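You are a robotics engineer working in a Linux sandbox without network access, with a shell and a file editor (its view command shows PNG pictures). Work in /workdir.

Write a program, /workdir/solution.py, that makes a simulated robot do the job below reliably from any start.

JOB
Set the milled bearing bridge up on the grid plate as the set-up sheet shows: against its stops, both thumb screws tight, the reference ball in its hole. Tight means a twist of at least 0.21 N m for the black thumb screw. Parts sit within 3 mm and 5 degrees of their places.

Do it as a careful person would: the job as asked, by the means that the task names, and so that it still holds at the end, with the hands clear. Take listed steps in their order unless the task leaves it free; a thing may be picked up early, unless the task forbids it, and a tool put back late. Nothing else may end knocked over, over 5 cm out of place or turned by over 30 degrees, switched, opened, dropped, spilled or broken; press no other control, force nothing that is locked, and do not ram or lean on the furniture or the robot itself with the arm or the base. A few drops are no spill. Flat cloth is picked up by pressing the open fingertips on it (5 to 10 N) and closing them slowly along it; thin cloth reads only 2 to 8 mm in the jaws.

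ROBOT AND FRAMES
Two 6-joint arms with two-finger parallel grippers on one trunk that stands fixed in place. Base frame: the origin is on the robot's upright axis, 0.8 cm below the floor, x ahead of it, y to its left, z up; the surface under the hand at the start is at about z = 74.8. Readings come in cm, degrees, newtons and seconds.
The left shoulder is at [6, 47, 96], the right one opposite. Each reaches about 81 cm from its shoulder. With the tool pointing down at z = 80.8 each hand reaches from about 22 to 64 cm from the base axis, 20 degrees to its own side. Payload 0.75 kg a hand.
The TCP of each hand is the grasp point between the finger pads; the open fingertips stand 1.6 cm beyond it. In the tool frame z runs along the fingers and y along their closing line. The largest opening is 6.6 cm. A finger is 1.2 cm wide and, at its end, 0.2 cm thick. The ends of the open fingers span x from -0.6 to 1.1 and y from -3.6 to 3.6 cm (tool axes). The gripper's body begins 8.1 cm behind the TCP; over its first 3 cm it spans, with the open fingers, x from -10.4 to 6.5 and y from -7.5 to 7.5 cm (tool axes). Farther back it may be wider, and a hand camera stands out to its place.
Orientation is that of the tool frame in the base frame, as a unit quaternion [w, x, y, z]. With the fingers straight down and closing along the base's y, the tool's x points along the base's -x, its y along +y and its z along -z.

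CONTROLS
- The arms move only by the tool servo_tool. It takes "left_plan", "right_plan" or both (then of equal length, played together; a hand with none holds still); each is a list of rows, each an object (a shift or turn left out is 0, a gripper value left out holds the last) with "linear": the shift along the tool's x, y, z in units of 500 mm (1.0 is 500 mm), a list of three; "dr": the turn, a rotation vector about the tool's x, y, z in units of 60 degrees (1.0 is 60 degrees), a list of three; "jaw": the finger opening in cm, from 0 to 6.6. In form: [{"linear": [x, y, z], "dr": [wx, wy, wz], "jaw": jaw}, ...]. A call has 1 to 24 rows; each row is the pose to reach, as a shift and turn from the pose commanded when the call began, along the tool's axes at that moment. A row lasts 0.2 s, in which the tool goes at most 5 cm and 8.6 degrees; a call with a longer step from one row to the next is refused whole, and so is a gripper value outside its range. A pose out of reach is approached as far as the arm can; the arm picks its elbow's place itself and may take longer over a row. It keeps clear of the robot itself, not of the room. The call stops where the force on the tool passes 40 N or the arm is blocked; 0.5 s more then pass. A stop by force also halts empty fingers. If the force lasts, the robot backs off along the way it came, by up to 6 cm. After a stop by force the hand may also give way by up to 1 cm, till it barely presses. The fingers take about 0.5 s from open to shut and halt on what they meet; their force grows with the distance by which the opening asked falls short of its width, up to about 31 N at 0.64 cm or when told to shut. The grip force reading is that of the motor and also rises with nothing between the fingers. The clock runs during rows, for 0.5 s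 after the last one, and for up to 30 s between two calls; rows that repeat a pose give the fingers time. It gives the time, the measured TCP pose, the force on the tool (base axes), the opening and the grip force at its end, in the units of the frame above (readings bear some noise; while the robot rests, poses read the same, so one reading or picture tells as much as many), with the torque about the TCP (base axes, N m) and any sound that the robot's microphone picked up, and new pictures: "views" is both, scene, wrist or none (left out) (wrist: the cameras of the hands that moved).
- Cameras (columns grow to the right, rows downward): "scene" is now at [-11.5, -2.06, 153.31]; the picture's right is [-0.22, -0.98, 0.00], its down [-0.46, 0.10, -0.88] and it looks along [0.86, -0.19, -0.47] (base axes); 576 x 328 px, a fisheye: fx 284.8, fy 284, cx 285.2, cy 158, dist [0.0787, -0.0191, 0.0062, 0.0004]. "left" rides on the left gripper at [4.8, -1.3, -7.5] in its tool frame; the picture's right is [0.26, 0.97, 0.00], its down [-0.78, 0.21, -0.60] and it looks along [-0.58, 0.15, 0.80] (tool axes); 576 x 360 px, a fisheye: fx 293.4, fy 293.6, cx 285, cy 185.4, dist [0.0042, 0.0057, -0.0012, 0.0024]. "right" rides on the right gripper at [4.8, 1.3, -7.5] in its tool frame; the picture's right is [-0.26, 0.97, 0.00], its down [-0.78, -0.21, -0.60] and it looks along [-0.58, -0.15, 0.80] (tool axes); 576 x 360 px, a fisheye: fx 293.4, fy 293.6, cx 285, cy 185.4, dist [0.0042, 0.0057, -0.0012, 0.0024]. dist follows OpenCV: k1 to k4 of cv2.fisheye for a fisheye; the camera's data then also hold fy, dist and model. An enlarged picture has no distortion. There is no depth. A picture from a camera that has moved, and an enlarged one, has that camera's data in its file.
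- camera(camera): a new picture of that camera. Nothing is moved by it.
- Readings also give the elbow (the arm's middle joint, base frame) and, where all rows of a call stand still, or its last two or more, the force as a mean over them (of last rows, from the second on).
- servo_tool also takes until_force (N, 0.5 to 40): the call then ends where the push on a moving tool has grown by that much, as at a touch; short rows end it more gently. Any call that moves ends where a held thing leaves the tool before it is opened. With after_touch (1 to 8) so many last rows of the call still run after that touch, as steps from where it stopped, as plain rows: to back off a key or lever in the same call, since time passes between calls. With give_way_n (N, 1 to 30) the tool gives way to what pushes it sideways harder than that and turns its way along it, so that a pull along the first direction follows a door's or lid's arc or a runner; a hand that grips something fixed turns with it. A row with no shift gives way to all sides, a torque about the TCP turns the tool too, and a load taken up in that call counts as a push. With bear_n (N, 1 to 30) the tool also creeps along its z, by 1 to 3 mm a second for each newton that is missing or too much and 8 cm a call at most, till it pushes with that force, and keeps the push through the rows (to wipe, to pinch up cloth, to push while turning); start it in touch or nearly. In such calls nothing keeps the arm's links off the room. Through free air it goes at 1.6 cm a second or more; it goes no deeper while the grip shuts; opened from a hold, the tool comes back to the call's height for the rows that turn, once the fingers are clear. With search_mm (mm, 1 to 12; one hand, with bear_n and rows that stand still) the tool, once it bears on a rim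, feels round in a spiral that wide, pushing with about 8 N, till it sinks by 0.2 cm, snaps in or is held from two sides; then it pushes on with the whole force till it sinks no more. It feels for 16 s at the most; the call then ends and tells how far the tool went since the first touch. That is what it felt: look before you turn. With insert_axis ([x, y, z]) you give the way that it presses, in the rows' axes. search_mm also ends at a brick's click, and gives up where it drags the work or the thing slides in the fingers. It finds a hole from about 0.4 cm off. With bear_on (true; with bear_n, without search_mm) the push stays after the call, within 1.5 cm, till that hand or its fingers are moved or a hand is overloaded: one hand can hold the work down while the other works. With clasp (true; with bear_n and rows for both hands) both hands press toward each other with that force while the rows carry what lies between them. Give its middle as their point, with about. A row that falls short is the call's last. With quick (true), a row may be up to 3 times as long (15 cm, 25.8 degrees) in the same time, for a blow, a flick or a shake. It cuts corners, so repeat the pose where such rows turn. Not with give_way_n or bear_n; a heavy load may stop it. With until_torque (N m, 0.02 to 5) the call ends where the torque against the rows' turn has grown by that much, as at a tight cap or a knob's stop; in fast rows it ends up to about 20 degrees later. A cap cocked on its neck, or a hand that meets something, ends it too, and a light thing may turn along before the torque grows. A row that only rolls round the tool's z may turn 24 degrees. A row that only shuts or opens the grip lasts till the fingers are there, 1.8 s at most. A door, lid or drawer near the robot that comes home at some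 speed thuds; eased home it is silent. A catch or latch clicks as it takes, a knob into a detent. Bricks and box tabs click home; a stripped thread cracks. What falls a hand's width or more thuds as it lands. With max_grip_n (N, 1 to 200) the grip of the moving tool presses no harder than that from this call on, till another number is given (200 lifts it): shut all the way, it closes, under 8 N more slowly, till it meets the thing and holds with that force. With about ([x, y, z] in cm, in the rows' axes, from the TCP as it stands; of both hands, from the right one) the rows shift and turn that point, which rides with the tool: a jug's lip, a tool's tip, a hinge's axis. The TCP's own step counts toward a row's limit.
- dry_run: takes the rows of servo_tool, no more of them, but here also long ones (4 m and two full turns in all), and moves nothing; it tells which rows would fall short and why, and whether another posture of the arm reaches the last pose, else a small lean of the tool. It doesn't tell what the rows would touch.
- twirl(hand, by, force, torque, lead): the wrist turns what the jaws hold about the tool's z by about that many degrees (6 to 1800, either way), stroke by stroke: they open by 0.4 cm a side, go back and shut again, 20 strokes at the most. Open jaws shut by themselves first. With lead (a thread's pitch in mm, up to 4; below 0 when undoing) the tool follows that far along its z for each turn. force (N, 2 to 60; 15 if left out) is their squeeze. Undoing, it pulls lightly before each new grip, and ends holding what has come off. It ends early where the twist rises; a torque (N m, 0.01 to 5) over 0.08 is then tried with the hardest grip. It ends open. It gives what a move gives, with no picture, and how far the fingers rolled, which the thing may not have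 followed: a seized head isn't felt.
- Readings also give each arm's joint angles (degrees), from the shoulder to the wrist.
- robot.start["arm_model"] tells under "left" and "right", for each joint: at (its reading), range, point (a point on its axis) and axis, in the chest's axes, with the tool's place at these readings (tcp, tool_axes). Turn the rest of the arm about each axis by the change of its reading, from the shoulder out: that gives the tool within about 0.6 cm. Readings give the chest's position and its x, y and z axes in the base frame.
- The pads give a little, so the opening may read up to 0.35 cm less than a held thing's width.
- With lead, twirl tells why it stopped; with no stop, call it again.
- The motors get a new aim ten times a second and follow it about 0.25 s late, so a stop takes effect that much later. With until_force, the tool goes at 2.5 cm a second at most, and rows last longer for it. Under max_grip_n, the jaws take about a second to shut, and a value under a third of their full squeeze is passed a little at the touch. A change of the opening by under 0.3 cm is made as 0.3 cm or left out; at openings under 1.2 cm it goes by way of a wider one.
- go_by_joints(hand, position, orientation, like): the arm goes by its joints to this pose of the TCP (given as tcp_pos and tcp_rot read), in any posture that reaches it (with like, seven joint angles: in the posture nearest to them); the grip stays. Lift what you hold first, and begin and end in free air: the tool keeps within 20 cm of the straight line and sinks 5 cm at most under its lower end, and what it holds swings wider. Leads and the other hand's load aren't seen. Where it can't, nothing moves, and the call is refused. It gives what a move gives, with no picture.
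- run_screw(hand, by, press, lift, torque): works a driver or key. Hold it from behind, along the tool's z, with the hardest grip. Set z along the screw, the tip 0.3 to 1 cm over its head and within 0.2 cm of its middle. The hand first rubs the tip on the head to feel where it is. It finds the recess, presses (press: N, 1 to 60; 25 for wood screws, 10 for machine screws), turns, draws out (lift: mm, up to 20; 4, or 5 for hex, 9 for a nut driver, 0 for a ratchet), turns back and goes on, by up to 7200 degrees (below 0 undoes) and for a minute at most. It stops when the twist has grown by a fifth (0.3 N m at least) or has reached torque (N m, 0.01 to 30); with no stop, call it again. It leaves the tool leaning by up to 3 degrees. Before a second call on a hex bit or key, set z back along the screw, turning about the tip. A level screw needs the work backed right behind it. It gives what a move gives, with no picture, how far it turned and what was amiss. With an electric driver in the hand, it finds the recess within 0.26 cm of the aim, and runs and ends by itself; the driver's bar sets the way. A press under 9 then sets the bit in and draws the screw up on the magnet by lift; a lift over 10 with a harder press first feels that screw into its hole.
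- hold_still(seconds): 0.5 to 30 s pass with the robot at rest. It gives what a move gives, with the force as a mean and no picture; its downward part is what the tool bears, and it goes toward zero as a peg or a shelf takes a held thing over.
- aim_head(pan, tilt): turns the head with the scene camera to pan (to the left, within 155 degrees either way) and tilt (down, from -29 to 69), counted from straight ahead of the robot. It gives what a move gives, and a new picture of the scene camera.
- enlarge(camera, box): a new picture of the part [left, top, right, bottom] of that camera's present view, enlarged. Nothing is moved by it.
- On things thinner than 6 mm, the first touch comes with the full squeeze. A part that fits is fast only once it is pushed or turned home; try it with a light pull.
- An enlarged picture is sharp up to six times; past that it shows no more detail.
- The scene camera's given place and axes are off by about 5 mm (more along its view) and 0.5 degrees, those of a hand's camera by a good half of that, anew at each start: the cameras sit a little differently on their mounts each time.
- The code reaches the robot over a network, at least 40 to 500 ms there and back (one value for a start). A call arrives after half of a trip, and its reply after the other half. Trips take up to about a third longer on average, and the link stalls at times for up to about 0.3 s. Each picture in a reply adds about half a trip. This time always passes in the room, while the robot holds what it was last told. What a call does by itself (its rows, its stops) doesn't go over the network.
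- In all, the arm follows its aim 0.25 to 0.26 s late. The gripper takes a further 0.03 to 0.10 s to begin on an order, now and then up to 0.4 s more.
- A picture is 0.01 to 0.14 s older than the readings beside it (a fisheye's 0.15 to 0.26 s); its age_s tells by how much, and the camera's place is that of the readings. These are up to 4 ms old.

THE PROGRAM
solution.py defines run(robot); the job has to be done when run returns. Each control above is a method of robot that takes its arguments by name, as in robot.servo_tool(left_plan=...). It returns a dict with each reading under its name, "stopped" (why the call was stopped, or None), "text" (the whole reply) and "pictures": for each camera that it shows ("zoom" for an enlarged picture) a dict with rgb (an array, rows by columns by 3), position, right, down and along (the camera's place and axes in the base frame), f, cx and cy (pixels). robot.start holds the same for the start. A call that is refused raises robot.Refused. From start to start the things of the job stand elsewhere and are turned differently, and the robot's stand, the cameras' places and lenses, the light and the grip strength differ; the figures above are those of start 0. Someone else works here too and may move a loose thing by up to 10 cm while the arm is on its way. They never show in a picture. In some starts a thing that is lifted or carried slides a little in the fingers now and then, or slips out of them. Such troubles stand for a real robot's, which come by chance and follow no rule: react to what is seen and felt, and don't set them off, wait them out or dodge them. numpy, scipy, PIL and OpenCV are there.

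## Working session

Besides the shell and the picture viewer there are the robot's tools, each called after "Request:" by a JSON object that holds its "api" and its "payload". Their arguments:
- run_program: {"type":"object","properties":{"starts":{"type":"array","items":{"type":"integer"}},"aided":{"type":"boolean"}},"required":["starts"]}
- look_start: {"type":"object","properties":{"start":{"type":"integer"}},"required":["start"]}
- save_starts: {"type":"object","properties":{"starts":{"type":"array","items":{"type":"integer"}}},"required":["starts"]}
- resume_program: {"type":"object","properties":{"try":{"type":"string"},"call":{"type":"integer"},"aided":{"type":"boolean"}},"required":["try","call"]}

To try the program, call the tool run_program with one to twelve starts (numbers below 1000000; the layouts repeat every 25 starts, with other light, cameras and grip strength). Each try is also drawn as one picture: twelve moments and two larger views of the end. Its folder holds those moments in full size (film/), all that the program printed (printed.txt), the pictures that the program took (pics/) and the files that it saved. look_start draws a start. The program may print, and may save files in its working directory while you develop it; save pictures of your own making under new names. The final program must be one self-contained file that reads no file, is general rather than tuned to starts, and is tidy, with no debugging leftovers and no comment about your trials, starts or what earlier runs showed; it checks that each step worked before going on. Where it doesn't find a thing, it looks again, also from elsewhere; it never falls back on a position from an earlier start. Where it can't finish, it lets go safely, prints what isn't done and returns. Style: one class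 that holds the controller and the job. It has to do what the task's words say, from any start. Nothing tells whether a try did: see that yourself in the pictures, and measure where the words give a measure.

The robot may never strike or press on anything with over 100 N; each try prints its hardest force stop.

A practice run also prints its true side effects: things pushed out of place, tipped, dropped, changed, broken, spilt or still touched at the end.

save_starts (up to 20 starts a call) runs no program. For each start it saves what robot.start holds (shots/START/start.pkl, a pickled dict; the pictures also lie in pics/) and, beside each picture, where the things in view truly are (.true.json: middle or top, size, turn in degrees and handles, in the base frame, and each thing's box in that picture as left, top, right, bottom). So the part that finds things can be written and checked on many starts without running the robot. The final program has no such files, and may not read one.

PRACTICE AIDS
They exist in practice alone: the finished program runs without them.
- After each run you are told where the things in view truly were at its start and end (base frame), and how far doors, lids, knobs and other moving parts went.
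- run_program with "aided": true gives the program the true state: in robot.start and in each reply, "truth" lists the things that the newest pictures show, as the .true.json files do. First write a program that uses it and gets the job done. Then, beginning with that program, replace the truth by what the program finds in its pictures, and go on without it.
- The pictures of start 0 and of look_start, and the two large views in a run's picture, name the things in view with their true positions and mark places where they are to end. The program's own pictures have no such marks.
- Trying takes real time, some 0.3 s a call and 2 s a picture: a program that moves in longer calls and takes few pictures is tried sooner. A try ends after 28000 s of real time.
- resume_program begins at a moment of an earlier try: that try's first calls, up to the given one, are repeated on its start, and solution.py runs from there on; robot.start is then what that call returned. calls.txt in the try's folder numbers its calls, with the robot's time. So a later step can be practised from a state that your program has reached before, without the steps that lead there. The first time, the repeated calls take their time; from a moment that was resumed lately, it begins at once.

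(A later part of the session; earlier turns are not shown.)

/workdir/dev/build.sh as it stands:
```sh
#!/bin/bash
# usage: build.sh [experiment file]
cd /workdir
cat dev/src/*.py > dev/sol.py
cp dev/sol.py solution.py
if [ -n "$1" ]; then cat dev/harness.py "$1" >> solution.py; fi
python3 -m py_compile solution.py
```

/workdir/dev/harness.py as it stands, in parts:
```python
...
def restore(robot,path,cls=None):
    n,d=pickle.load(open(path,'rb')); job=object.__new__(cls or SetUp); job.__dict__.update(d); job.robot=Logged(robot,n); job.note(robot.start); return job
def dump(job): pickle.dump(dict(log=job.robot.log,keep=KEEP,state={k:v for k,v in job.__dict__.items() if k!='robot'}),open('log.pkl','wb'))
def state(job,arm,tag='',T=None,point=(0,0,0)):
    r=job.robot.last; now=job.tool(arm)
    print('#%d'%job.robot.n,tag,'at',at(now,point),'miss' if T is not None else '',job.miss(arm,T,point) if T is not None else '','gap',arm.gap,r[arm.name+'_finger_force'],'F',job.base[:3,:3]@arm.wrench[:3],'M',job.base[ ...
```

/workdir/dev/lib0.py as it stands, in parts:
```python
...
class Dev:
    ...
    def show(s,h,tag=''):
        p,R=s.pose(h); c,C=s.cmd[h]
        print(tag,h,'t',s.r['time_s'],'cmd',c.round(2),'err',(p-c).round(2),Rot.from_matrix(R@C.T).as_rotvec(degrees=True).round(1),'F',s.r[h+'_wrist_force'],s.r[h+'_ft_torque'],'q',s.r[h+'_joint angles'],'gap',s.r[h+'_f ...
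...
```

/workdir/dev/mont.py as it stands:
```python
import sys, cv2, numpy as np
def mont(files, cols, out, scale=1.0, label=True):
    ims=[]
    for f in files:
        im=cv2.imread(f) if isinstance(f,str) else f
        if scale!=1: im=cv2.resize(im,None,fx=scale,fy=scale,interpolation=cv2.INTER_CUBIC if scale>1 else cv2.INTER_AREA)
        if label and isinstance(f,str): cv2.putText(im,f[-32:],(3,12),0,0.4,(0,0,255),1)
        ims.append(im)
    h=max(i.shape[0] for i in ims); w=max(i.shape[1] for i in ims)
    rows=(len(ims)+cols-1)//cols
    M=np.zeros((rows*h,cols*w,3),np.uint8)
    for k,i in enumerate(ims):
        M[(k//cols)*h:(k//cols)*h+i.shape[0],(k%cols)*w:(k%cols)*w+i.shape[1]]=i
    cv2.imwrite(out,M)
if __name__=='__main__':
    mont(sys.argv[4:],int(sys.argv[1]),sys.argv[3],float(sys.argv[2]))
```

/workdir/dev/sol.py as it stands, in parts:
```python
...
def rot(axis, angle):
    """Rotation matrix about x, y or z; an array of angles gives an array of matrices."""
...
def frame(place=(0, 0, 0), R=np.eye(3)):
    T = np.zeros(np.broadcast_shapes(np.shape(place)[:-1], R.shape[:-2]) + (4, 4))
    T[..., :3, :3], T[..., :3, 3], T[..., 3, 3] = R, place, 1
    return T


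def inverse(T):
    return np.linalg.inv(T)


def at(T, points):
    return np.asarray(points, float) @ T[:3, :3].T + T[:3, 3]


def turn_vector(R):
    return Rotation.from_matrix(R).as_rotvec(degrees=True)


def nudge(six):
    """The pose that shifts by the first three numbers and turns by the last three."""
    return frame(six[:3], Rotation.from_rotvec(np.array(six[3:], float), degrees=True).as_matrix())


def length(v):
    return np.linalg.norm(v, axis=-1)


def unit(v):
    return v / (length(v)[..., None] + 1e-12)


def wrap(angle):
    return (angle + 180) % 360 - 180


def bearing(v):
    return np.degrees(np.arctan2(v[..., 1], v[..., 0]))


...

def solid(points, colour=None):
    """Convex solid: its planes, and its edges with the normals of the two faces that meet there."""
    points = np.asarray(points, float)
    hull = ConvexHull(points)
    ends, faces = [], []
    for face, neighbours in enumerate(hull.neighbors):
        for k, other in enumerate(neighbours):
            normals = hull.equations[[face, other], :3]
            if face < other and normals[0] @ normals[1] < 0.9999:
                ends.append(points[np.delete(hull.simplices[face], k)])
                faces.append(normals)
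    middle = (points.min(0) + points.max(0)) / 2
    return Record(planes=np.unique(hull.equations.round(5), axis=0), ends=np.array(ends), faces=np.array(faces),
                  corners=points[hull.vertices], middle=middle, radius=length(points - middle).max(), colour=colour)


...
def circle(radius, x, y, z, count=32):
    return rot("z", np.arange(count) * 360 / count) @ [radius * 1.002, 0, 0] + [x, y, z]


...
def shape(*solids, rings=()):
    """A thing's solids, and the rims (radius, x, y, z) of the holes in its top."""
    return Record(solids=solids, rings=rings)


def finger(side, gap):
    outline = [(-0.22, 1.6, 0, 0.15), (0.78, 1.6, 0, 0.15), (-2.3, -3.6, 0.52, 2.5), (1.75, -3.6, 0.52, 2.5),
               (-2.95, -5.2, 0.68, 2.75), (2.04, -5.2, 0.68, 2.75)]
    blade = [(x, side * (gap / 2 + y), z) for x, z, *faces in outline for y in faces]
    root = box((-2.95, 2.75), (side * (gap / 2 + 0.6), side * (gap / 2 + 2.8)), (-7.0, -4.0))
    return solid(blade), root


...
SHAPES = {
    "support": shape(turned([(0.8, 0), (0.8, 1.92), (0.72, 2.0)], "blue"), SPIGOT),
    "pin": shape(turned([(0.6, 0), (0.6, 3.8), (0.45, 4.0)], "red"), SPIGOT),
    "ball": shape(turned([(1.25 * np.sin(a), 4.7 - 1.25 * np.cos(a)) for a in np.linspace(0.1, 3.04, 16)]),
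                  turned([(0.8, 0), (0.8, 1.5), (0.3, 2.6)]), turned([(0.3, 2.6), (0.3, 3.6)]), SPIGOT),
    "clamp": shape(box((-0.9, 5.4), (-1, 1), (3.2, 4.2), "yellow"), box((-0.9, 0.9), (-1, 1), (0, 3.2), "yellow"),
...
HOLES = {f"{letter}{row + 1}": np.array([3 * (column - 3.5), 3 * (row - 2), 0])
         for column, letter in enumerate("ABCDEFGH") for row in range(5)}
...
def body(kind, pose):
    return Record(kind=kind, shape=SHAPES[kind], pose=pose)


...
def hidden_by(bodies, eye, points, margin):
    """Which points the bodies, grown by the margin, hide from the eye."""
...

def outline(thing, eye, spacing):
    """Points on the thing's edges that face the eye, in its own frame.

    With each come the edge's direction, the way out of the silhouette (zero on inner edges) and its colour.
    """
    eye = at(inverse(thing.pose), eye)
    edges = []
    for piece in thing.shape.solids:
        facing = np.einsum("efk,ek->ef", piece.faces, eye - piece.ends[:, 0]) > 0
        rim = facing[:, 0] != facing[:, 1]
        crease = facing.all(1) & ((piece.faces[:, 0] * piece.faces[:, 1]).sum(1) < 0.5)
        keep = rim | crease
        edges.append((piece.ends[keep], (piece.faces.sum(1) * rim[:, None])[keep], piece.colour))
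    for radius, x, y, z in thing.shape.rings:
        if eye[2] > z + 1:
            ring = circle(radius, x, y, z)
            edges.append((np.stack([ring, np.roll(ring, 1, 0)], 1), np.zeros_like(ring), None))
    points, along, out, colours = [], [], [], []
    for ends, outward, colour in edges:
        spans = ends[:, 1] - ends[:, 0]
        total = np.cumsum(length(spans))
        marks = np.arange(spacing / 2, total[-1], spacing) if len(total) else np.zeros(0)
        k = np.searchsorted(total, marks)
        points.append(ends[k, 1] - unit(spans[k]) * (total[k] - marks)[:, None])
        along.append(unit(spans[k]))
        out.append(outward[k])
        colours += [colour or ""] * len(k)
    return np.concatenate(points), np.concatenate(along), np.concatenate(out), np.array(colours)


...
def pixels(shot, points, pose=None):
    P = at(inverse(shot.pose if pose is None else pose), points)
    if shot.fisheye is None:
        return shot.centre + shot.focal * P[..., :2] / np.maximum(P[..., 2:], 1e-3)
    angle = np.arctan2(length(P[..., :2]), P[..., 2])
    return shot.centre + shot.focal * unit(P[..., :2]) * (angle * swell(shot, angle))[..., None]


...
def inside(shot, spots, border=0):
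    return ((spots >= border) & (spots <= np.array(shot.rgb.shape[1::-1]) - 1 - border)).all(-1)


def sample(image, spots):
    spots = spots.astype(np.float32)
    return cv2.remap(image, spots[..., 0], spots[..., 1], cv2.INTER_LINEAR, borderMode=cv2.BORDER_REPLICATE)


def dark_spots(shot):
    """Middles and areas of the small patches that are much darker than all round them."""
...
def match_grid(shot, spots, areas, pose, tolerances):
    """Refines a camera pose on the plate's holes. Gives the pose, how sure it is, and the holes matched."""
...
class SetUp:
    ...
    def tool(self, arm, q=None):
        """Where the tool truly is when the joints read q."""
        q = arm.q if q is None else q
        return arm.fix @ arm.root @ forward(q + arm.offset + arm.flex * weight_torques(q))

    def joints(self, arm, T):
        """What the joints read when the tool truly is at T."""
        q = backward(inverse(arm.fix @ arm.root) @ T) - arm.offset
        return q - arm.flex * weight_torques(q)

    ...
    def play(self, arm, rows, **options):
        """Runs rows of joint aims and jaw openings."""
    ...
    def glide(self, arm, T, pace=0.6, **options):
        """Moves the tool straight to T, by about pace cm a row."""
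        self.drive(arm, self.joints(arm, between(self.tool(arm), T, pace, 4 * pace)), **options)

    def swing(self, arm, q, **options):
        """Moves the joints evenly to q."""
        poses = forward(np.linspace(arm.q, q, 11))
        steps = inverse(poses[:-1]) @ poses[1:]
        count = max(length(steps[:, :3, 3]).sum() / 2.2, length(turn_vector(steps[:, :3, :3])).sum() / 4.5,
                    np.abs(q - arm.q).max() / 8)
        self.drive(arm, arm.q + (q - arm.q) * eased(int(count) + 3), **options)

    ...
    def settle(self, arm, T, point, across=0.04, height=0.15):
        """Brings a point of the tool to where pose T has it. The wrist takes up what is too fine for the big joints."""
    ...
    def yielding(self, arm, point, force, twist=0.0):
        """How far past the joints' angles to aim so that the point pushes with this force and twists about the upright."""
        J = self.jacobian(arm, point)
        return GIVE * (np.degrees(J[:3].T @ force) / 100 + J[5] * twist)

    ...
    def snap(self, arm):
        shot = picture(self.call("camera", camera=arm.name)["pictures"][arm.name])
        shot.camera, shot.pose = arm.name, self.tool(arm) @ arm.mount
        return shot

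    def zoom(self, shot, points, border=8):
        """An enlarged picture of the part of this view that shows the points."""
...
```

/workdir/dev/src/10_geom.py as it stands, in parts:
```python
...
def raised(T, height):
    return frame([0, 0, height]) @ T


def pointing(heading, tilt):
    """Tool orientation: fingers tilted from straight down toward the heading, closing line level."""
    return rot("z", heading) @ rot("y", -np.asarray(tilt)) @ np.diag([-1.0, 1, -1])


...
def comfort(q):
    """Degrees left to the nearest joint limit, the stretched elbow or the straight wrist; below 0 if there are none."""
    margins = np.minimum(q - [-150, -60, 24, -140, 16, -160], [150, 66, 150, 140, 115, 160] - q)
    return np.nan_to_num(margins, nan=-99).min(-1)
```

View /tmp/m.png

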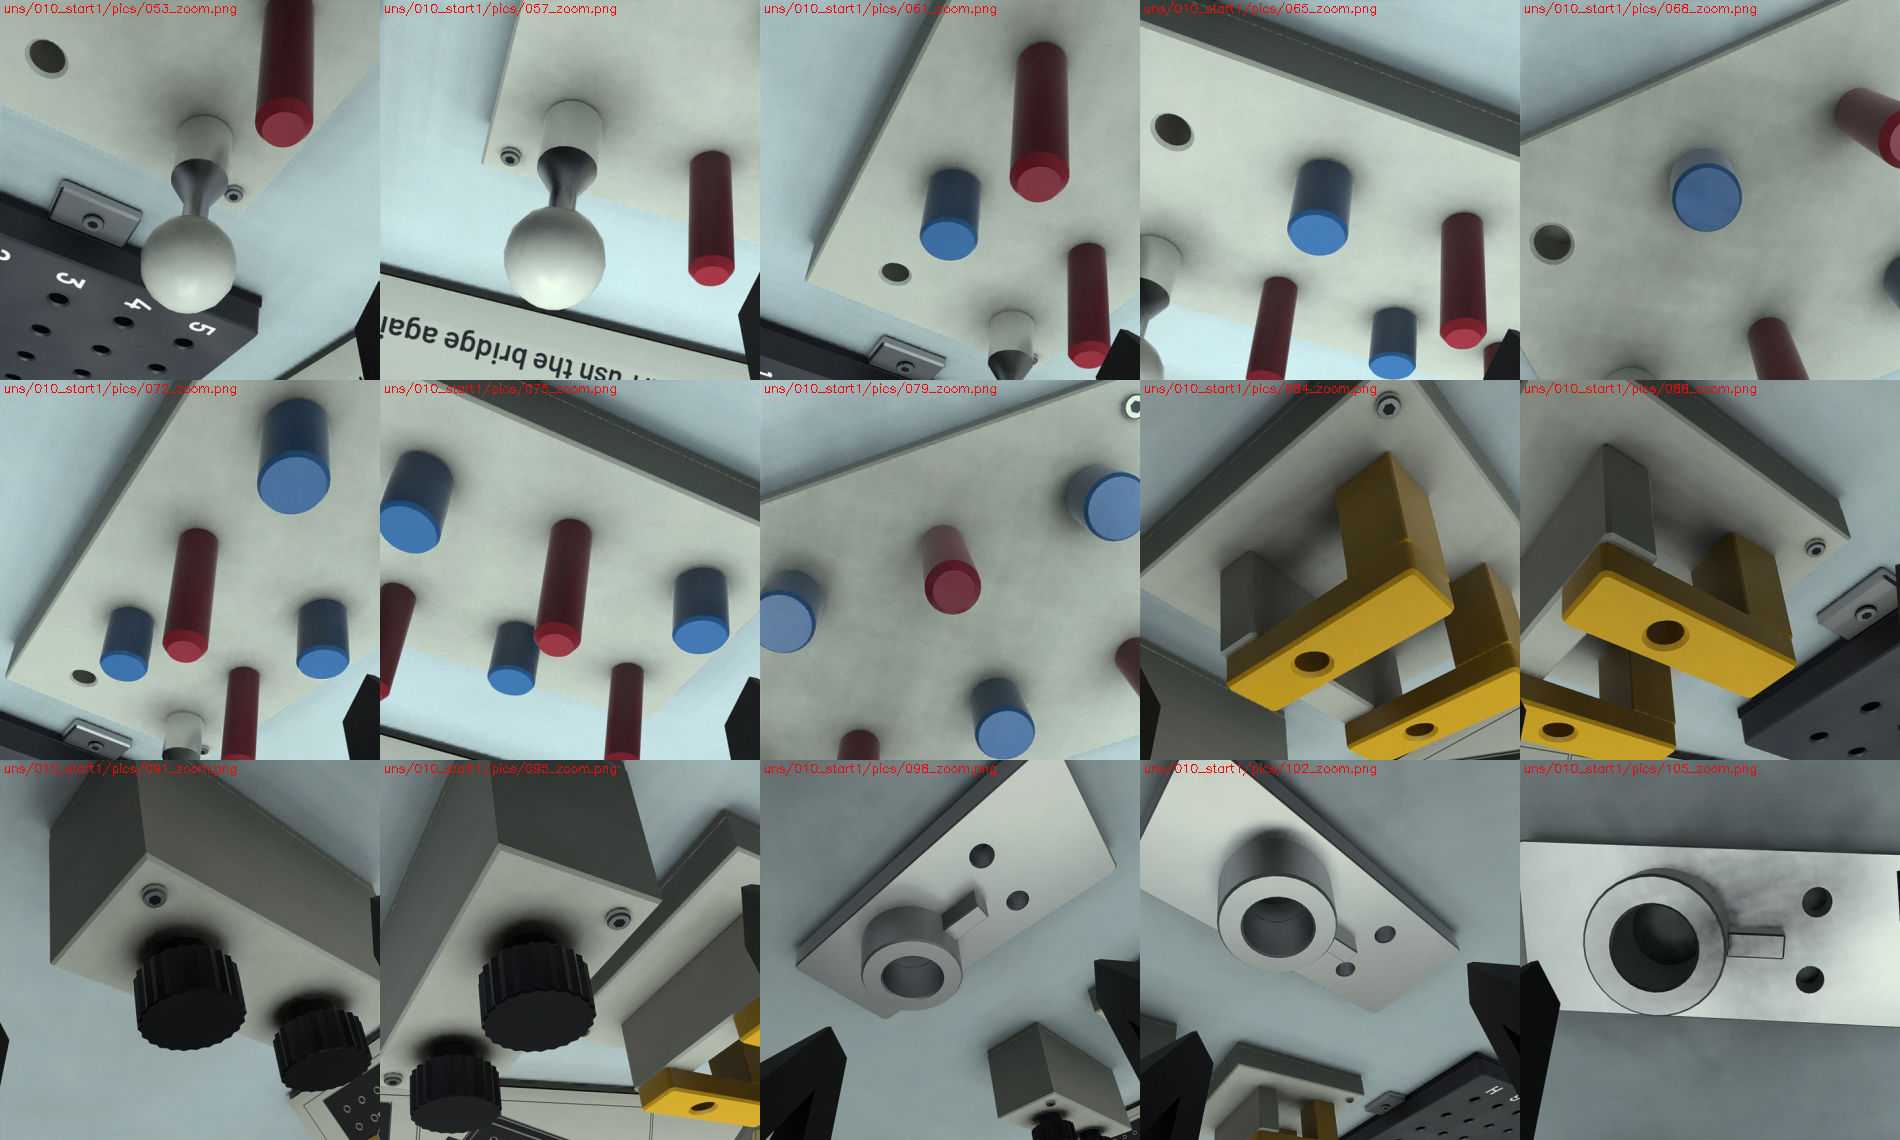

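```bash
cd /workdir && python3 - <<'E'
import json,glob,collections
S=collections.defaultdict(set)
for f in glob.glob('shots/*/pics/*.true.json'):
    for t in json.load(open(f))['things']:
        S[t['name']].add(tuple(t['size']))
for k,v in S.items(): print(k,v)
E
cat > dev/src/40_fit.py <<'E'

# ---------------------------------------------------------------- fitting shapes to pictures

def colours_of(rgb):
    """Masks of the pixels that have no particular colour, or one of COLOURS."""
    hue, richness, light = cv2.split(cv2.cvtColor(cv2.GaussianBlur(rgb, (0, 0), 1.0) / 255, cv2.COLOR_RGB2HSV))
    return np.array([np.zeros(hue.shape, bool),
                     (np.abs(wrap(hue - 215)) < 22) & (richness > 0.38) & (light > 0.13),
                     (np.abs(wrap(hue - 352)) < 22) & (richness > 0.38) & (light > 0.1),
                     (np.abs(wrap(hue - 45)) < 18) & (richness > 0.5) & (light > 0.12),
                     light < 0.24])


def edge_map(shot):
    """For eight directions, each pixel's distance from the nearest edge that runs that way; and the colour masks."""
    if not hasattr(shot, "cache"):
        smooth = cv2.GaussianBlur(np.sqrt(shot.rgb + 12), (0, 0), 1.1) * 40
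        gx, gy = cv2.Sobel(smooth, cv2.CV_32F, 1, 0), cv2.Sobel(smooth, cv2.CV_32F, 0, 1)
        noise = max(np.median(np.hypot(gx, gy)), 7)
        edges = cv2.Canny(gx.astype(np.int16), gy.astype(np.int16), 2.5 * noise, 4.2 * noise, L2gradient=True) > 0
        twice = np.degrees(np.arctan2(2 * (gx * gy).sum(2), (gx * gx - gy * gy).sum(2)))
        apart = [cv2.distanceTransform((~(edges & (np.abs(wrap(twice - 45 * k)) < 42))).astype(np.uint8), cv2.DIST_L2, 3)
                 for k in range(8)]
        shot.cache = np.array(apart), colours_of(shot.rgb)
    return shot.cache


def trace(thing, shot, screens, count=260):
    """The part of a thing's outline that the picture should show."""
    eye = shot.pose[:3, 3]
    points, along, out, colours = outline(thing, eye, count)
    R = thing.pose[:3, :3]
    points, along, out = at(thing.pose, points), along @ R.T, out @ R.T
    spots = pixels(shot, points)
    run = pixels(shot, points + 0.01 * along) - spots
    normals = unit(run)[:, ::-1] * [1, -1]
    outward = np.sign(((pixels(shot, points + 0.01 * out) - spots) * normals).sum(1))
    scale = shot.focal[0] / length(points - eye)
    keep = (inside(shot, spots, 4) & (length(run) > 0.003 * scale) & ~hidden_by([thing], eye, points, -0.012)
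            & ~hidden_by([*screens, *shot.screens], eye, points, 0.06))
    return Record(shot=shot, points=points[keep], spots=spots[keep], normals=normals[keep], scale=scale[keep],
                  outward=outward[keep], colours=(colours * (outward != 0))[keep],
                  bins=np.round(bearing(normals[keep]) / 22.5).astype(int) % 8)


def agreement(line, spots, slack):
    """How well an outline, moved to these pixels, lies on the picture's edges and round its colour (0 to 1)."""
    apart, masks = edge_map(line.shot)

    def lookup(stack, layer, where):
        column, row = np.moveaxis(np.clip(where + 0.5, 0, np.array(stack.shape[:0:-1]) - 1).astype(int), -1, 0)
        return stack[layer, row, column]

    edges = np.exp(-0.5 * (lookup(apart, line.bins, spots) / slack) ** 2).mean(-1)
    tinted = line.colours > 0
    if tinted.sum() < 5:
        return edges
    within = (spots - line.normals * (0.2 * line.scale * line.outward)[:, None])[..., tinted, :]
    return edges * np.clip(0.15 + 1.3 * lookup(masks, line.colours[tinted], within).mean(-1), 0, 1)


def edge_offsets(line, reach):
    """How far across the outline the picture's edge lies at each point, in pixels, and whether there is one."""
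    steps = np.arange(-reach - 1.5, reach + 1.6, 0.5)
    across = line.spots[:, None] + steps[:, None] * line.normals[:, None]
    along = line.normals[:, None, ::-1] * [1, -1]
    profile = np.mean([sample(line.shot.rgb, across + k * along) for k in (-2, -1, 0, 1, 2)], 0)
    slope = length(profile[:, 4:] + profile[:, 3:-1] - profile[:, 1:-3] - profile[:, :-4])
    before, here, after, steps = slope[:, :-2], slope[:, 1:-1], slope[:, 2:], steps[3:-3]
    merit = np.sqrt(here) * (here >= before) * (here > after) * (here > 12) * np.exp(-(steps / reach) ** 2)
    best = np.arange(len(merit)), merit.argmax(1)
    bend = np.minimum(before[best] - 2 * here[best] + after[best], -1e-6)
    return steps[best[1]] + np.clip(0.25 * (before[best] - after[best]) / bend, -0.5, 0.5), merit[best] > 0


def fit_body(thing, shots, doubt, screens=(), pivot=None):
    """Fits a thing's outline to the pictures.

    doubt is how far it may be off: along and about the axes of pivot, a frame fixed to the thing.
    Gives the pose, and the share of the outline that the pictures confirm.
    """
    doubt = np.array(doubt, float)
    pivot = np.eye(4) if pivot is None else pivot
    random = np.random.default_rng(0)

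    def posed(x):
        return thing.pose @ pivot @ nudge(x[:6] * doubt) @ inverse(pivot)

    def traces(x):
        pose = posed(x)
        lines = [trace(body(thing.kind, pose), shot, screens) for shot in shots]
        lines = [line for line in lines if len(line.spots) >= 12]
        for line in lines:
            moved = [at(posed(x + step) @ inverse(pose), line.points) for step in 0.01 * np.eye(7)[:6]]
            line.slopes = (pixels(line.shot, np.array(moved)) - line.spots) / 0.01
        return lines

    x, cloud = np.zeros(7), np.eye(6)
    for stage in range(5):
        lines = traces(x)
        if not lines:
            return Record(pose=thing.pose, share=0.0, count=0, spread=doubt)
        tries = random.multivariate_normal(np.zeros(6), cloud, 2500 if stage == 0 else 800)
        merit = -0.004 * ((x[:6] + tries) ** 2).sum(1)
        for line in lines:
            moves = np.tensordot(tries, line.slopes, 1)
            merit += agreement(line, line.spots + moves, max(0.25 * moves.std(), 1.2)) / len(lines)
        best = tries[np.argsort(-merit)[:25]]
        x[:6] += best[0]
        cloud = 0.5 * (best - best[0]).T @ (best - best[0]) / len(best)
    for reach in (5, 3, 2, 2):
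        lines = traces(x) or lines
        offsets, found = (np.concatenate(part) for part in zip(*(edge_offsets(line, reach) for line in lines)))
        J = np.concatenate([np.c_[(line.slopes * line.normals).sum(2).T, 0.006 * line.scale * line.outward] for line in lines])
        noise = np.concatenate([0.4 + 0.008 * line.scale for line in lines])
        step = np.zeros(7)
        for width in np.linspace(reach, 1.2, 5):
            weight = found / (1 + ((offsets - J @ step) / (width * noise)) ** 2) ** 2 / (2.5 * noise) ** 2
            spread = inverse(J.T * weight @ J + np.eye(7))
            step = spread @ (J.T * weight @ offsets - x)
        x += step
    confirmed = found & (np.abs(offsets - J @ step) < 1.5 * noise)
    return Record(pose=posed(x), share=confirmed.mean(), count=confirmed.sum(), spread=np.sqrt(np.diag(spread))[:6] * doubt)
E
python3 - <<'E'
p='/workdir/dev/src/20_shapes.py'; s=open(p).read()
i=s.index('def outline(')
s=s[:i]+'''def outline(thing, eye, count):
    """Points on the thing's edges that face the eye, in its own frame.

    With each come the edge's direction, the way out of the silhouette (zero on inner edges) and its colour.
    """
    eye = at(inverse(thing.pose), eye)
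    edges = []
    for piece in thing.shape.solids:
        facing = np.einsum("efk,ek->ef", piece.faces, eye - piece.ends[:, 0]) > 0
        rim = facing[:, 0] != facing[:, 1]
        keep = rim | facing.all(1) & ((piece.faces[:, 0] * piece.faces[:, 1]).sum(1) < 0.85)
        edges.append((piece.ends[keep], (piece.faces.sum(1) * rim[:, None])[keep], np.full(keep.sum(), piece.colour)))
    for radius, x, y, z in thing.shape.rings:
        if eye[2] > z + 1:
            ring = circle(radius, x, y, z)
            edges.append((np.stack([ring, np.roll(ring, 1, 0)], 1), np.zeros_like(ring), np.zeros(len(ring), int)))
    ends, out, colours = (np.concatenate(part) for part in zip(*edges))
    spans = ends[:, 1] - ends[:, 0]
    total = np.cumsum(length(spans))
    marks = (np.arange(count) + 0.5) * total[-1] / count
    k = np.searchsorted(total, marks)
    return ends[k, 1] - unit(spans[k]) * (total[k] - marks)[:, None], unit(spans[k]), out[k], colours[k]
'''
s=s.replace('''def solid(points, colour=None):''','''COLOURS = [None, "blue", "red", "yellow", "black"]


def solid(points, colour=None):''').replace("radius=length(points - middle).max(), colour=colour)","radius=length(points - middle).max(),\n                  colour=COLOURS.index(colour))")
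open(p,'w').write(s)
E
cat > dev/viz.py <<'E'
import sol, pickle, time, sys
from sol import *
from mont import mont
np.set_printoptions(suppress=True,linewidth=200,precision=3)
def load(run):
    import glob
    D=pickle.load(open(glob.glob(f'/workdir/runs/{run}*/log.pkl')[0] if 'start' not in str(run) else f'/workdir/runs/{run}/log.pkl','rb'))
    return D
def live(shots):
    import copy
    out=[]
    for s in shots:
        s=copy.copy(s); s.rgb=s.rgb.astype(np.float32); out.append(s)
    return out
def draw(shot,things,screens=(),k=1.0,gamma=0.7,flip=None,count=260):
    im=(255*(shot.rgb[...,::-1]/255.)**gamma).astype(np.uint8)
    im=cv2.resize(im,None,fx=k,fy=k,interpolation=cv2.INTER_CUBIC)
    for t in things:
        line=trace(t,shot,[s for s in screens if s is not t],count)
        if len(line.spots)==0: continue
        o,f=edge_offsets(line,2)
        for p,g in zip(line.spots,f&(abs(o)<1.5*(0.4+0.008*line.scale))):
            cv2.circle(im,tuple((((p+.5)*k-.5)*16).astype(int).tolist()),14,(0,255,0) if g else (255,0,255),-1,cv2.LINE_AA,4)
    if flip or (flip is None and shot.camera!='scene'): im=im[::-1,::-1].copy()
    return im
def six(T): return np.r_[T[:3,3],turn_vector(T[:3,:3])]
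E
dev/build.sh; cat > /tmp/a.py <<'E'
import sys; sys.path.insert(0,'/workdir/dev')
from viz import *
D=load('010'); K=D['keep']
ims=[]
for kind,p,yaw,idx in (('ball',(-21.4,1.2,-.2),0,(0,1)),('support',(-25.6,-3.6,-.2),0,(2,3,4)),('pin',(-29.8,-3.6,-.2),0,(5,6,7)),('clamp',(21.2,-.1,-.2),0,(8,9)),('screw',(34.8,-.2,3.8),0,(10,11)),('bridge',(30.2,-13.2,-2),-6,(12,13,14))):
    shots=live([K[i]['shots'][1] for i in idx]); t=time.time()
    f=fit_body(body(kind,frame(p,rot('z',yaw))),shots,[.3,.3,.3,0,0,2 if kind in('clamp','bridge') else 0])
    print(kind,six(f.pose),f.share,f.spread,time.time()-t)
    ims+=[draw(s,[body(kind,f.pose)],k=.85) for s in shots[:2]]
mont(ims,4,'/tmp/m.png')
E
python3 /tmp/a.py
```

```text
blue support {(1.6, 1.6, 3.1)}
red stop pin {(1.2, 1.2, 5.1)}
reference ball {(2.5, 2.5, 7.0)}
milled bearing bridge {(13.7, 5.8, 3.2)}
yellow clamp {(6.3, 2.0, 5.3)}
black thumb screw {(2.8, 2.8, 6.9)}
set-up sheet {(42.0, 19.3, 26.5)}
leaflet {(42.0, 19.3, 26.5)}
ball [-21.284   1.354  -0.328   0.      0.      0.   ] 0.6181818181818182 [0.004 0.006 0.008 0.    0.    0.   ] 0.3954281806945801
support [-25.467  -3.498  -0.254   0.      0.      0.   ] 0.7313167259786477 [0.003 0.004 0.008 0.    0.    0.   ] 0.46464109420776367
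pin [-29.691  -3.532  -0.301   0.      0.      0.   ] 0.697196261682243 [0.003 0.004 0.009 0.    0.    0.   ] 0.4901123046875
clamp [21.405  0.26  -0.273  0.     0.    -0.733] 0.5748218527315915 [0.005 0.008 0.008 0.    0.    0.13 ] 0.3239316940307617
screw [34.949  0.276  3.692  0.     0.     0.   ] 0.356353591160221 [0.006 0.008 0.009 0.    0.    0.   ] 0.2958660125732422
bridge [ 30.204 -13.209  -2.121   0.      0.     -6.643] 0.5132605304212169 [0.006 0.006 0.012 0.    0.    0.066] 0.4568033218383789
```

View /tmp/m.png

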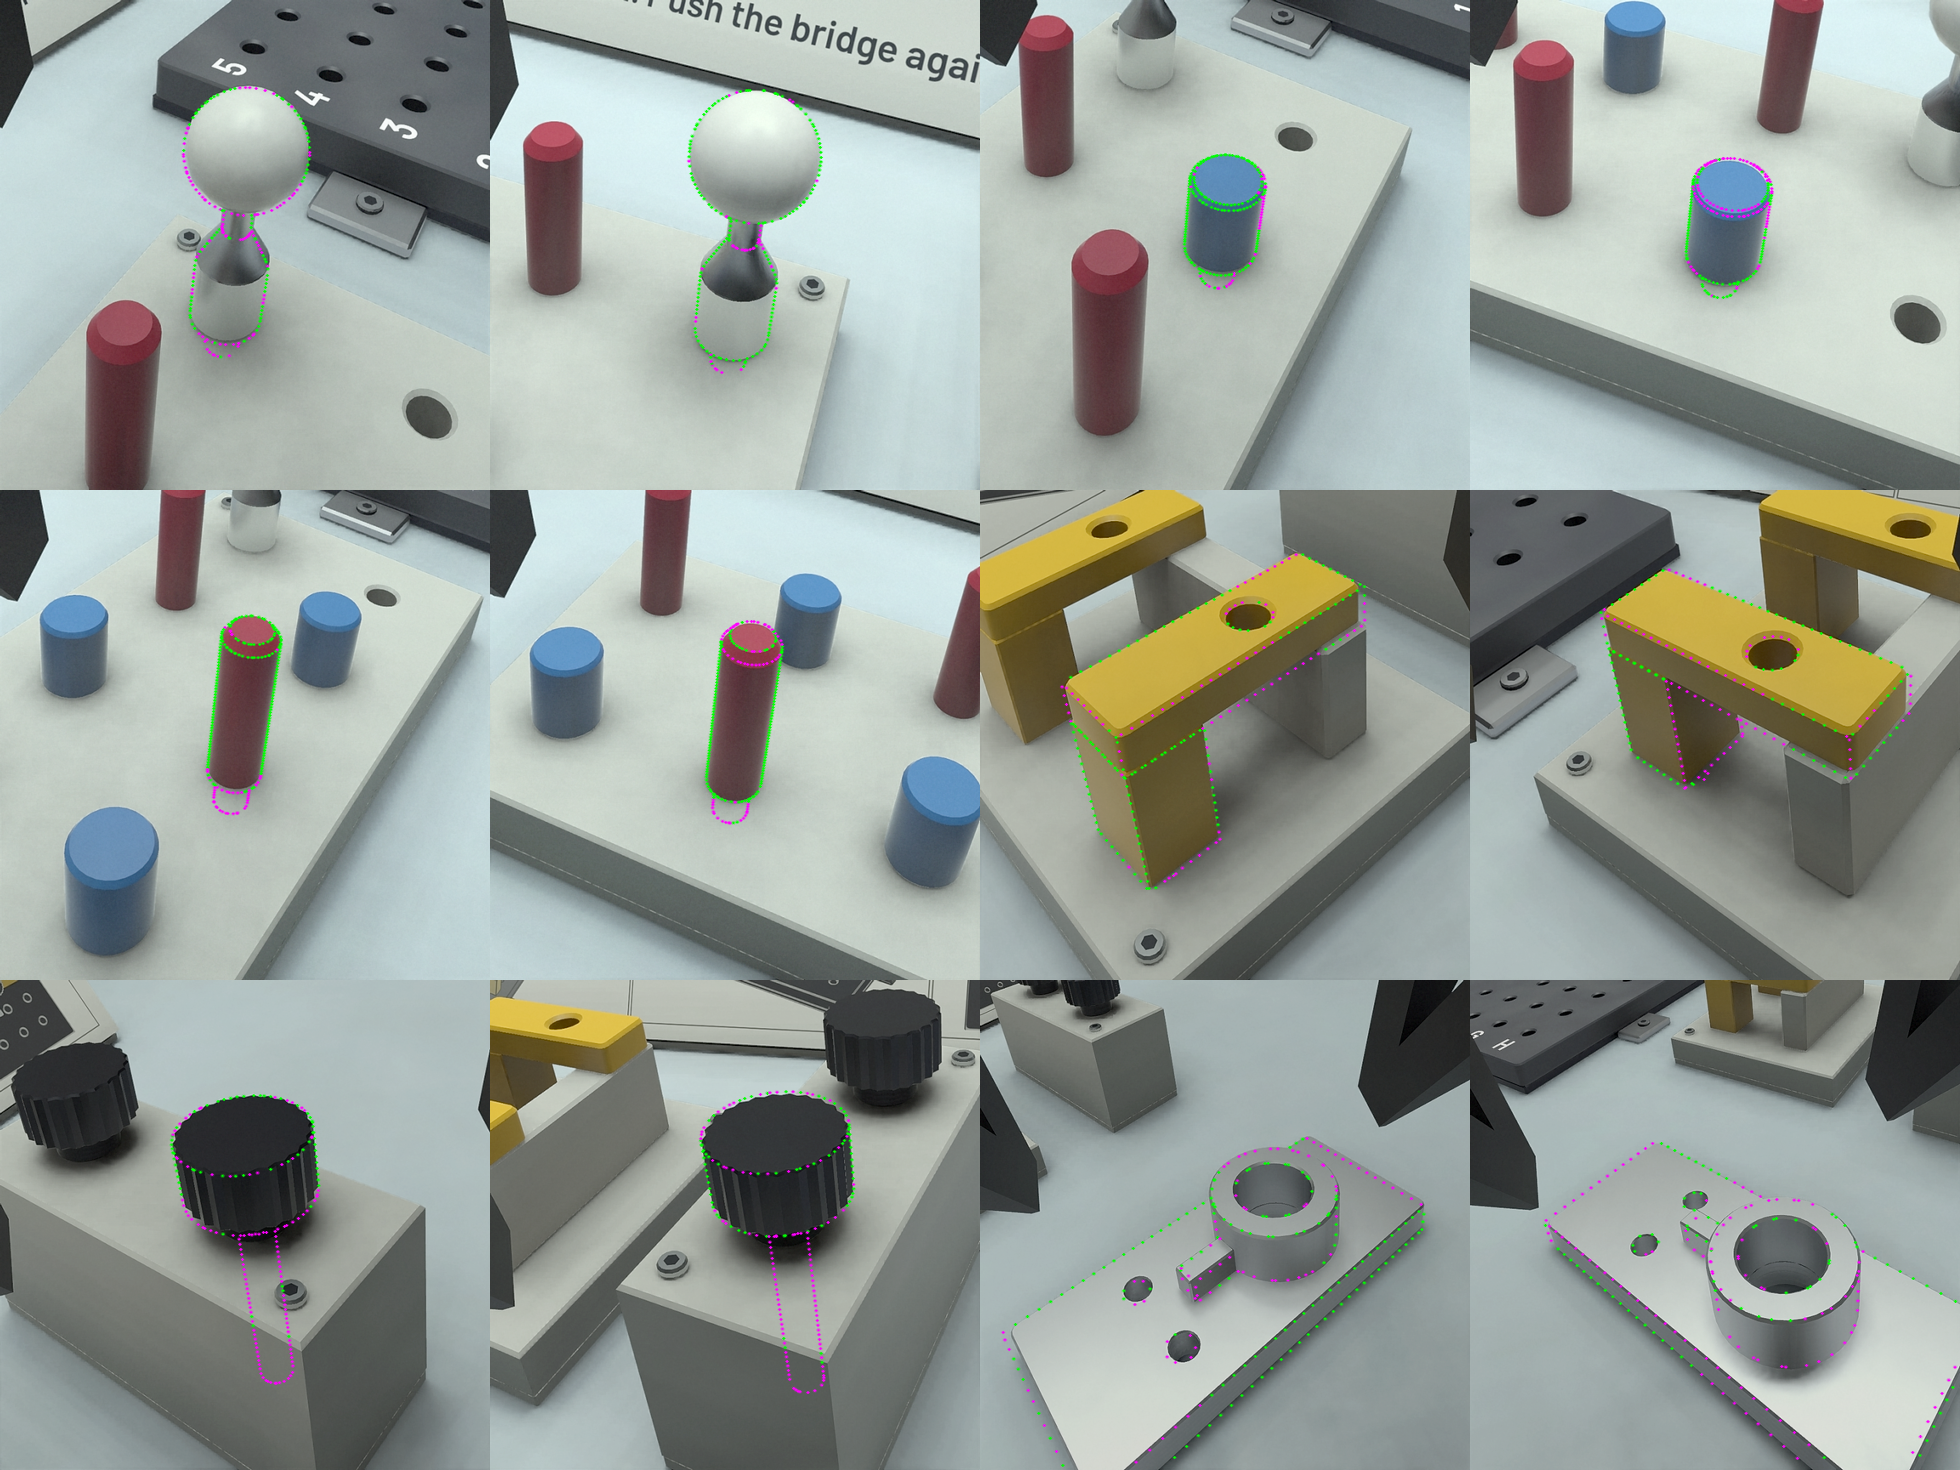

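```bash
cd /workdir && cat > dev/elib.py <<'E'
PARK=np.array([0,-30,118,0,90,0.])
def fingers(job,a): return Record(kind='fingers',shape=shape(*finger(1,a.gap),*finger(-1,a.gap)),pose=job.tool(a))
def grasp(h,depth,tilt,x=0,yaw=0): return frame([x,0,h],pointing(yaw,tilt))@frame([-.25,0,-depth])
def best_spin(job,a,P,G,lim=60):
    out=bearing(P[:3,3]-a.root[:3,3]); hs=np.arange(-lim,lim+1,5.)
    T=frame(P[:3,3],rot('z',out+hs)); c=np.minimum(comfort(job.joints(a,T@G)),comfort(job.joints(a,raised(T@G,8))))
    k=np.argmax(np.minimum(c,12)-0.02*abs(hs)); print('   spin',hs[k],'comfort',c[k],job.joints(a,T[k]@G)); return T[k]
def look(job,a,kind,P,doubt,tag,pivot=None):
    s=job.snap(a); s.screens=[fingers(job,a)]
    m=match_grid(s,*dark_spots(s),s.pose,(8,4,2)) if abs(P[0,3])<13 and abs(P[1,3])<9 else None
    if m and m.used.sum()>=8:
        d=m.pose@inverse(s.pose); print('   grid',m.used.sum(),'%.2f'%m.error,'shift',at(d,P[:3,3])-P[:3,3],turn_vector(d[:3,:3]))
        a.fix=d@a.fix; s.pose=m.pose; P=d@P if a.held is not None else P
    z=job.zoom(s,at(P,np.concatenate([p.corners for p in SHAPES[kind].solids]))); s.screens=z.screens=[fingers(job,a)]
    f=fit_body(body(kind,P),[z],doubt,pivot=pivot); d=inverse(P)@f.pose
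    print('   look',tag,kind,'pose',f.pose[:3,3],'d',d[:3,3],turn_vector(d[:3,:3]),'share %.2f'%f.share)
    keep(tag,job,shots=[s,z],kind=kind,prior=P,pose=f.pose); return f.pose
def jaws(job,a,jaw,**kw): job.play(a,[(a.aim,jaw)]*2,**kw)
def take(job,a,kind,P,G,opening,lift=1.6,spin=True):
    if spin: P=best_spin(job,a,P,G)
    job.swing(a,job.joints(a,raised(P@G,8)),jaw=opening)
    job.glide(a,raised(P@G,1.0)); state(job,a,'hover',raised(P@G,1.0))
    job.glide(a,P@G,pace=.3); state(job,a,'down',P@G); job.settle(a,P@G,[0,0,0],.05,.08); state(job,a,'settled',P@G)
    P=look(job,a,kind,P,[.15,.15,.15,0,0,0],'open')
    jaws(job,a,0); state(job,a,'shut',P@G)
    P=look(job,a,kind,P,[.1,.1,.1,2,2,0],'shut'); a.held=inverse(job.tool(a))@P
    T=raised(job.tool(a),lift); job.glide(a,T,pace=.3,free=False); state(job,a,'lifted',T)
    T=raised(T,7); job.glide(a,T); state(job,a,'high',T)
    a.held=inverse(job.tool(a))@look(job,a,kind,job.tool(a)@a.held,[.15,.1,.15,2,5,0],'high',frame(G[:3,3]))
def put(job,a,kind,P,tip=-1.05,spin=True,release=True,deep=1.05):
    G=inverse(a.held)
    if spin: P=best_spin(job,a,P,G,30)
    job.swing(a,job.joints(a,raised(P@G,8)))
    job.glide(a,raised(P@G,deep+1)); pt=at(a.held,[0,0,tip]); state(job,a,'hover',raised(P@G,deep+1),pt)
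    a.held=(lambda X: inverse(job.tool(a))@X)(look(job,a,kind,job.tool(a)@a.held,[.15,.1,.15,2,5,0],'hover',frame(G[:3,3]))); G=inverse(a.held); pt=at(a.held,[0,0,tip])
    T=raised(P@G,deep+.3); job.glide(a,T,pace=.3); state(job,a,'near',T,pt); job.settle(a,T,pt); state(job,a,'settled',T,pt)
    job.glide(a,P@G,pace=.2,free=False); state(job,a,'in',P@G,pt)
    aim=a.aim
    for F in (4,8,0):
        job.play(a,[(aim+job.yielding(a,pt,np.array([0,0,-F])),0)]*2); state(job,a,'push%d'%F,P@G,pt)
    look(job,a,kind,job.tool(a)@a.held,[.15,.1,.15,2,5,0],'in',frame(G[:3,3]))
    if release:
        jaws(job,a,a.gap+1.0); state(job,a,'open',P@G,pt); a.held=None
        job.glide(a,raised(job.tool(a),3)); look(job,a,kind,P,[.15,.15,.3,2,2,0],'after')
        job.glide(a,raised(job.tool(a),5))
    return P
E
cat dev/elib.py > dev/e2.py; cat >> dev/e2.py <<'E'
def run(robot):
    job=restore(robot,'/workdir/runs/010_start1/cp_cal.pkl'); L,R=job.arms
    try:
        take(job,L,'support',frame([-25.47,-3.5,-.27]),grasp(1.4,.6,40),3.0); put(job,L,'support',frame(HOLES['C3']))
        take(job,L,'pin',frame([-29.69,-3.53,-.3]),grasp(2.9,.3,45),2.6); put(job,L,'pin',frame(HOLES['C4']))
        take(job,L,'ball',frame([-21.28,1.35,-.3]),grasp(4.7,0,45),3.9); put(job,L,'ball',frame(HOLES['D1']))
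    except Exception: print(traceback.format_exc())
    dump(job)
E
dev/build.sh dev/e2.py
```

```text
(no output)
```

Request:
{"api": "resume_program", "payload": {"try": "runs/010_start1", "call": 36, "aided": true}}

```text
start 1: the program ran to its end; ended at 286 s after 114 calls; force stops 0; side effects: none; picture: runs/011_start1/film.png
truly, at the start (base frame, cm): blue support middle [49.4, 29.9, 75.6], turned -83.0 degrees; red stop pin middle [49.9, 25.8, 76.6], turned -83.0 degrees; blue support middle [50.5, 21.6, 75.6], turned -83.0 degrees; red stop pin middle [54.2, 30.5, 76.6], turned -83.0 degrees; blue support middle [54.7, 26.4, 75.6], turned -83.0 degrees; red stop pin middle [55.2, 22.2, 76.6], turned -83.0 degrees; reference ball middle [55.7, 18.0, 77.6], turned -83.0 degrees; milled bearing bridge middle [47.7, -35.0, 75.0], turned -89.0 degrees; yellow clamp middle [60.3, -26.6, 76.7], turned -83.0 degrees; yellow clamp middle [65.6, -25.9, 76.7], turned -83.0 degrees; black thumb screw middle [61.7, -37.8, 77.5], turned -83.0 degrees; black thumb screw middle [67.0, -37.2, 77.5], turned -83.0 degrees; set-up sheet middle [76.9, 23.3, 86.6], turned -83.0 degrees
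truly, at the end (base frame, cm): red stop pin middle [59.4, 1.7, 76.8], turned -57.0 degrees; blue support middle [56.4, 1.3, 75.8], turned -51.0 degrees; blue support middle [54.7, 26.4, 75.6], turned -83.0 degrees; red stop pin middle [55.2, 22.2, 76.6], turned -83.0 degrees; reference ball middle [50.9, -2.5, 77.8], turned -110.0 degrees; milled bearing bridge middle [47.7, -35.0, 75.0], turned -89.0 degrees; yellow clamp middle [60.3, -26.6, 76.7], turned -83.0 degrees; yellow clamp middle [65.6, -25.9, 76.7], turned -83.0 degrees; black thumb screw middle [61.7, -37.8, 77.5], turned -83.0 degrees; black thumb screw middle [67.0, -37.2, 77.5], turned -83.0 degrees; set-up sheet middle [76.9, 23.3, 86.6], turned -83.0 degrees; leaflet middle [84.5, -24.0, 86.6], turned -73.0 degrees
7  -0.19] d [-0.05  0.01  0.05] [-1.61 -0.01  0.  ] share 0.77
#125 lifted at [-21.21   1.49   6.11] miss [-0.12  0.03  0.   -0.07  0.04  0.1 ] gap 2.13 33.0 F [  8.23   8.76 -10.3 ] M [ 0.02 -0.18 -0.25] aim-q [-0.15 -2.26  0.04  0.02  0.16 -0.03]
#126 high at [-21.5    1.66  13.17] miss [ 0.16 -0.14 -0.05 -0.15 -0.03 -0.42] gap 2.13 33.4 F [ 0.61  0.83 -8.8 ] M [ 0.1  -0.19 -0.28] aim-q [ 0.16 -2.15 -0.85 -0.11 -0.13  0.22]
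   look high ball pose [-21.41   1.6    8.47] d [-0.03 -0.    0.  ] [-0.06  0.26  0.  ] share 0.80
   spin 20.0 comfort 11.694071789539848 [-52.5   54.05  64.68  43.52  27.69 -57.14]
#130 hover at [-1.06 -6.15  1.5 ] miss [-0.44  0.15 -0.5   0.12  0.57  0.62] gap 2.13 33.1 F [3.58 1.27 3.2 ] M [-0.15  0.21  0.26] aim-q [-0.16 -0.56  0.31  1.48 -0.12 -1.4 ]
   grid 28 0.11 shift [ 0.02  0.   -0.06] [0.15 0.04 0.1 ]
   look hover ball pose [-1.04 -6.12  2.49] d [ 0.03  0.   -0.  ] [ 0.02 -0.29  0.  ] share 0.71
#133 near at [-1.61 -5.87  0.15] miss [ 0.11 -0.13  0.15 -0.29  0.14 -0.29] gap 2.13 33.2 F [-2.78 -0.46  3.1 ] M [-0.11 -0.3  -0.12] aim-q [ 0.15 -0.72 -0.17 -0.28  0.1   0.66]
#139 settled at [-1.51 -5.9   0.43] miss [ 0.01 -0.1  -0.13 -0.02  0.18 -0.39] gap 2.13 33.1 F [14.54  7.68 -8.1 ] M [-0.13  0.21  0.21] aim-q [ 0.15 -2.56 -0.48  0.18 -0.14  0.03]
#140 in at [-1.49 -5.96 -0.82] miss [-0.01 -0.04 -0.23  0.16 -0.03 -0.03] gap 2.13 32.8 F [-8.64 -3.88  4.3 ] M [-0.07  0.18  0.18] aim-q [-0.22 -0.55 -0.28  1.09 -0.41 -0.94]
#141 push4 at [-1.51 -5.97 -1.06] miss [ 0.01 -0.03  0.01  0.06  0.01 -0.27] gap 2.13 33.4 F [5.36 3.47 6.  ] M [-0.09  0.19  0.3 ] aim-q [-0.15  0.01  0.1  -0.24 -0.06  0.15]
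#142 push8 at [-1.51 -5.97 -1.08] miss [ 0.01 -0.03  0.03  0.11 -0.13 -0.31] gap 2.13 33.0 F [-9.24 -3.9  14.  ] M [ 0.24 -0.19 -0.25] aim-q [-0.13  0.7   0.8  -0.42 -0.05 -0.16]
#143 push0 at [-1.47 -5.95 -1.06] miss [-0.03 -0.05  0.01  0.   -0.13 -0.22] gap 2.13 33.0 F [ 2.48 -0.3   2.6 ] M [0.01 0.28 0.16] aim-q [-0.11 -0.92 -0.08  0.36 -0.54 -0.16]
   grid 23 0.20 shift [ 0.02 -0.    0.01] [-0.08 -0.04 -0.04]
   look in ball pose [-1.47 -6.    0.01] d [-0.05 -0.    0.01] [-0.02  0.5  -0.  ] share 0.68
#146 open at [-1.36 -5.96 -1.02] miss [-0.14 -0.04 -0.03 -0.12  0.06 -0.01] gap 3.12 0.1 F [3.54 1.78 2.3 ] M [-0.1   0.23  0.22] aim-q [-0.06 -0.9  -0.19 -0.14 -0.27  0.24]
   grid 24 0.19 shift [-0.   -0.02  0.  ] [ 0.   -0.01 -0.01]
   look after ball pose [-1.5  -6.   -0.02] d [ 0.   -0.   -0.02] [-0.09  0.9   0.  ] share 0.78
```

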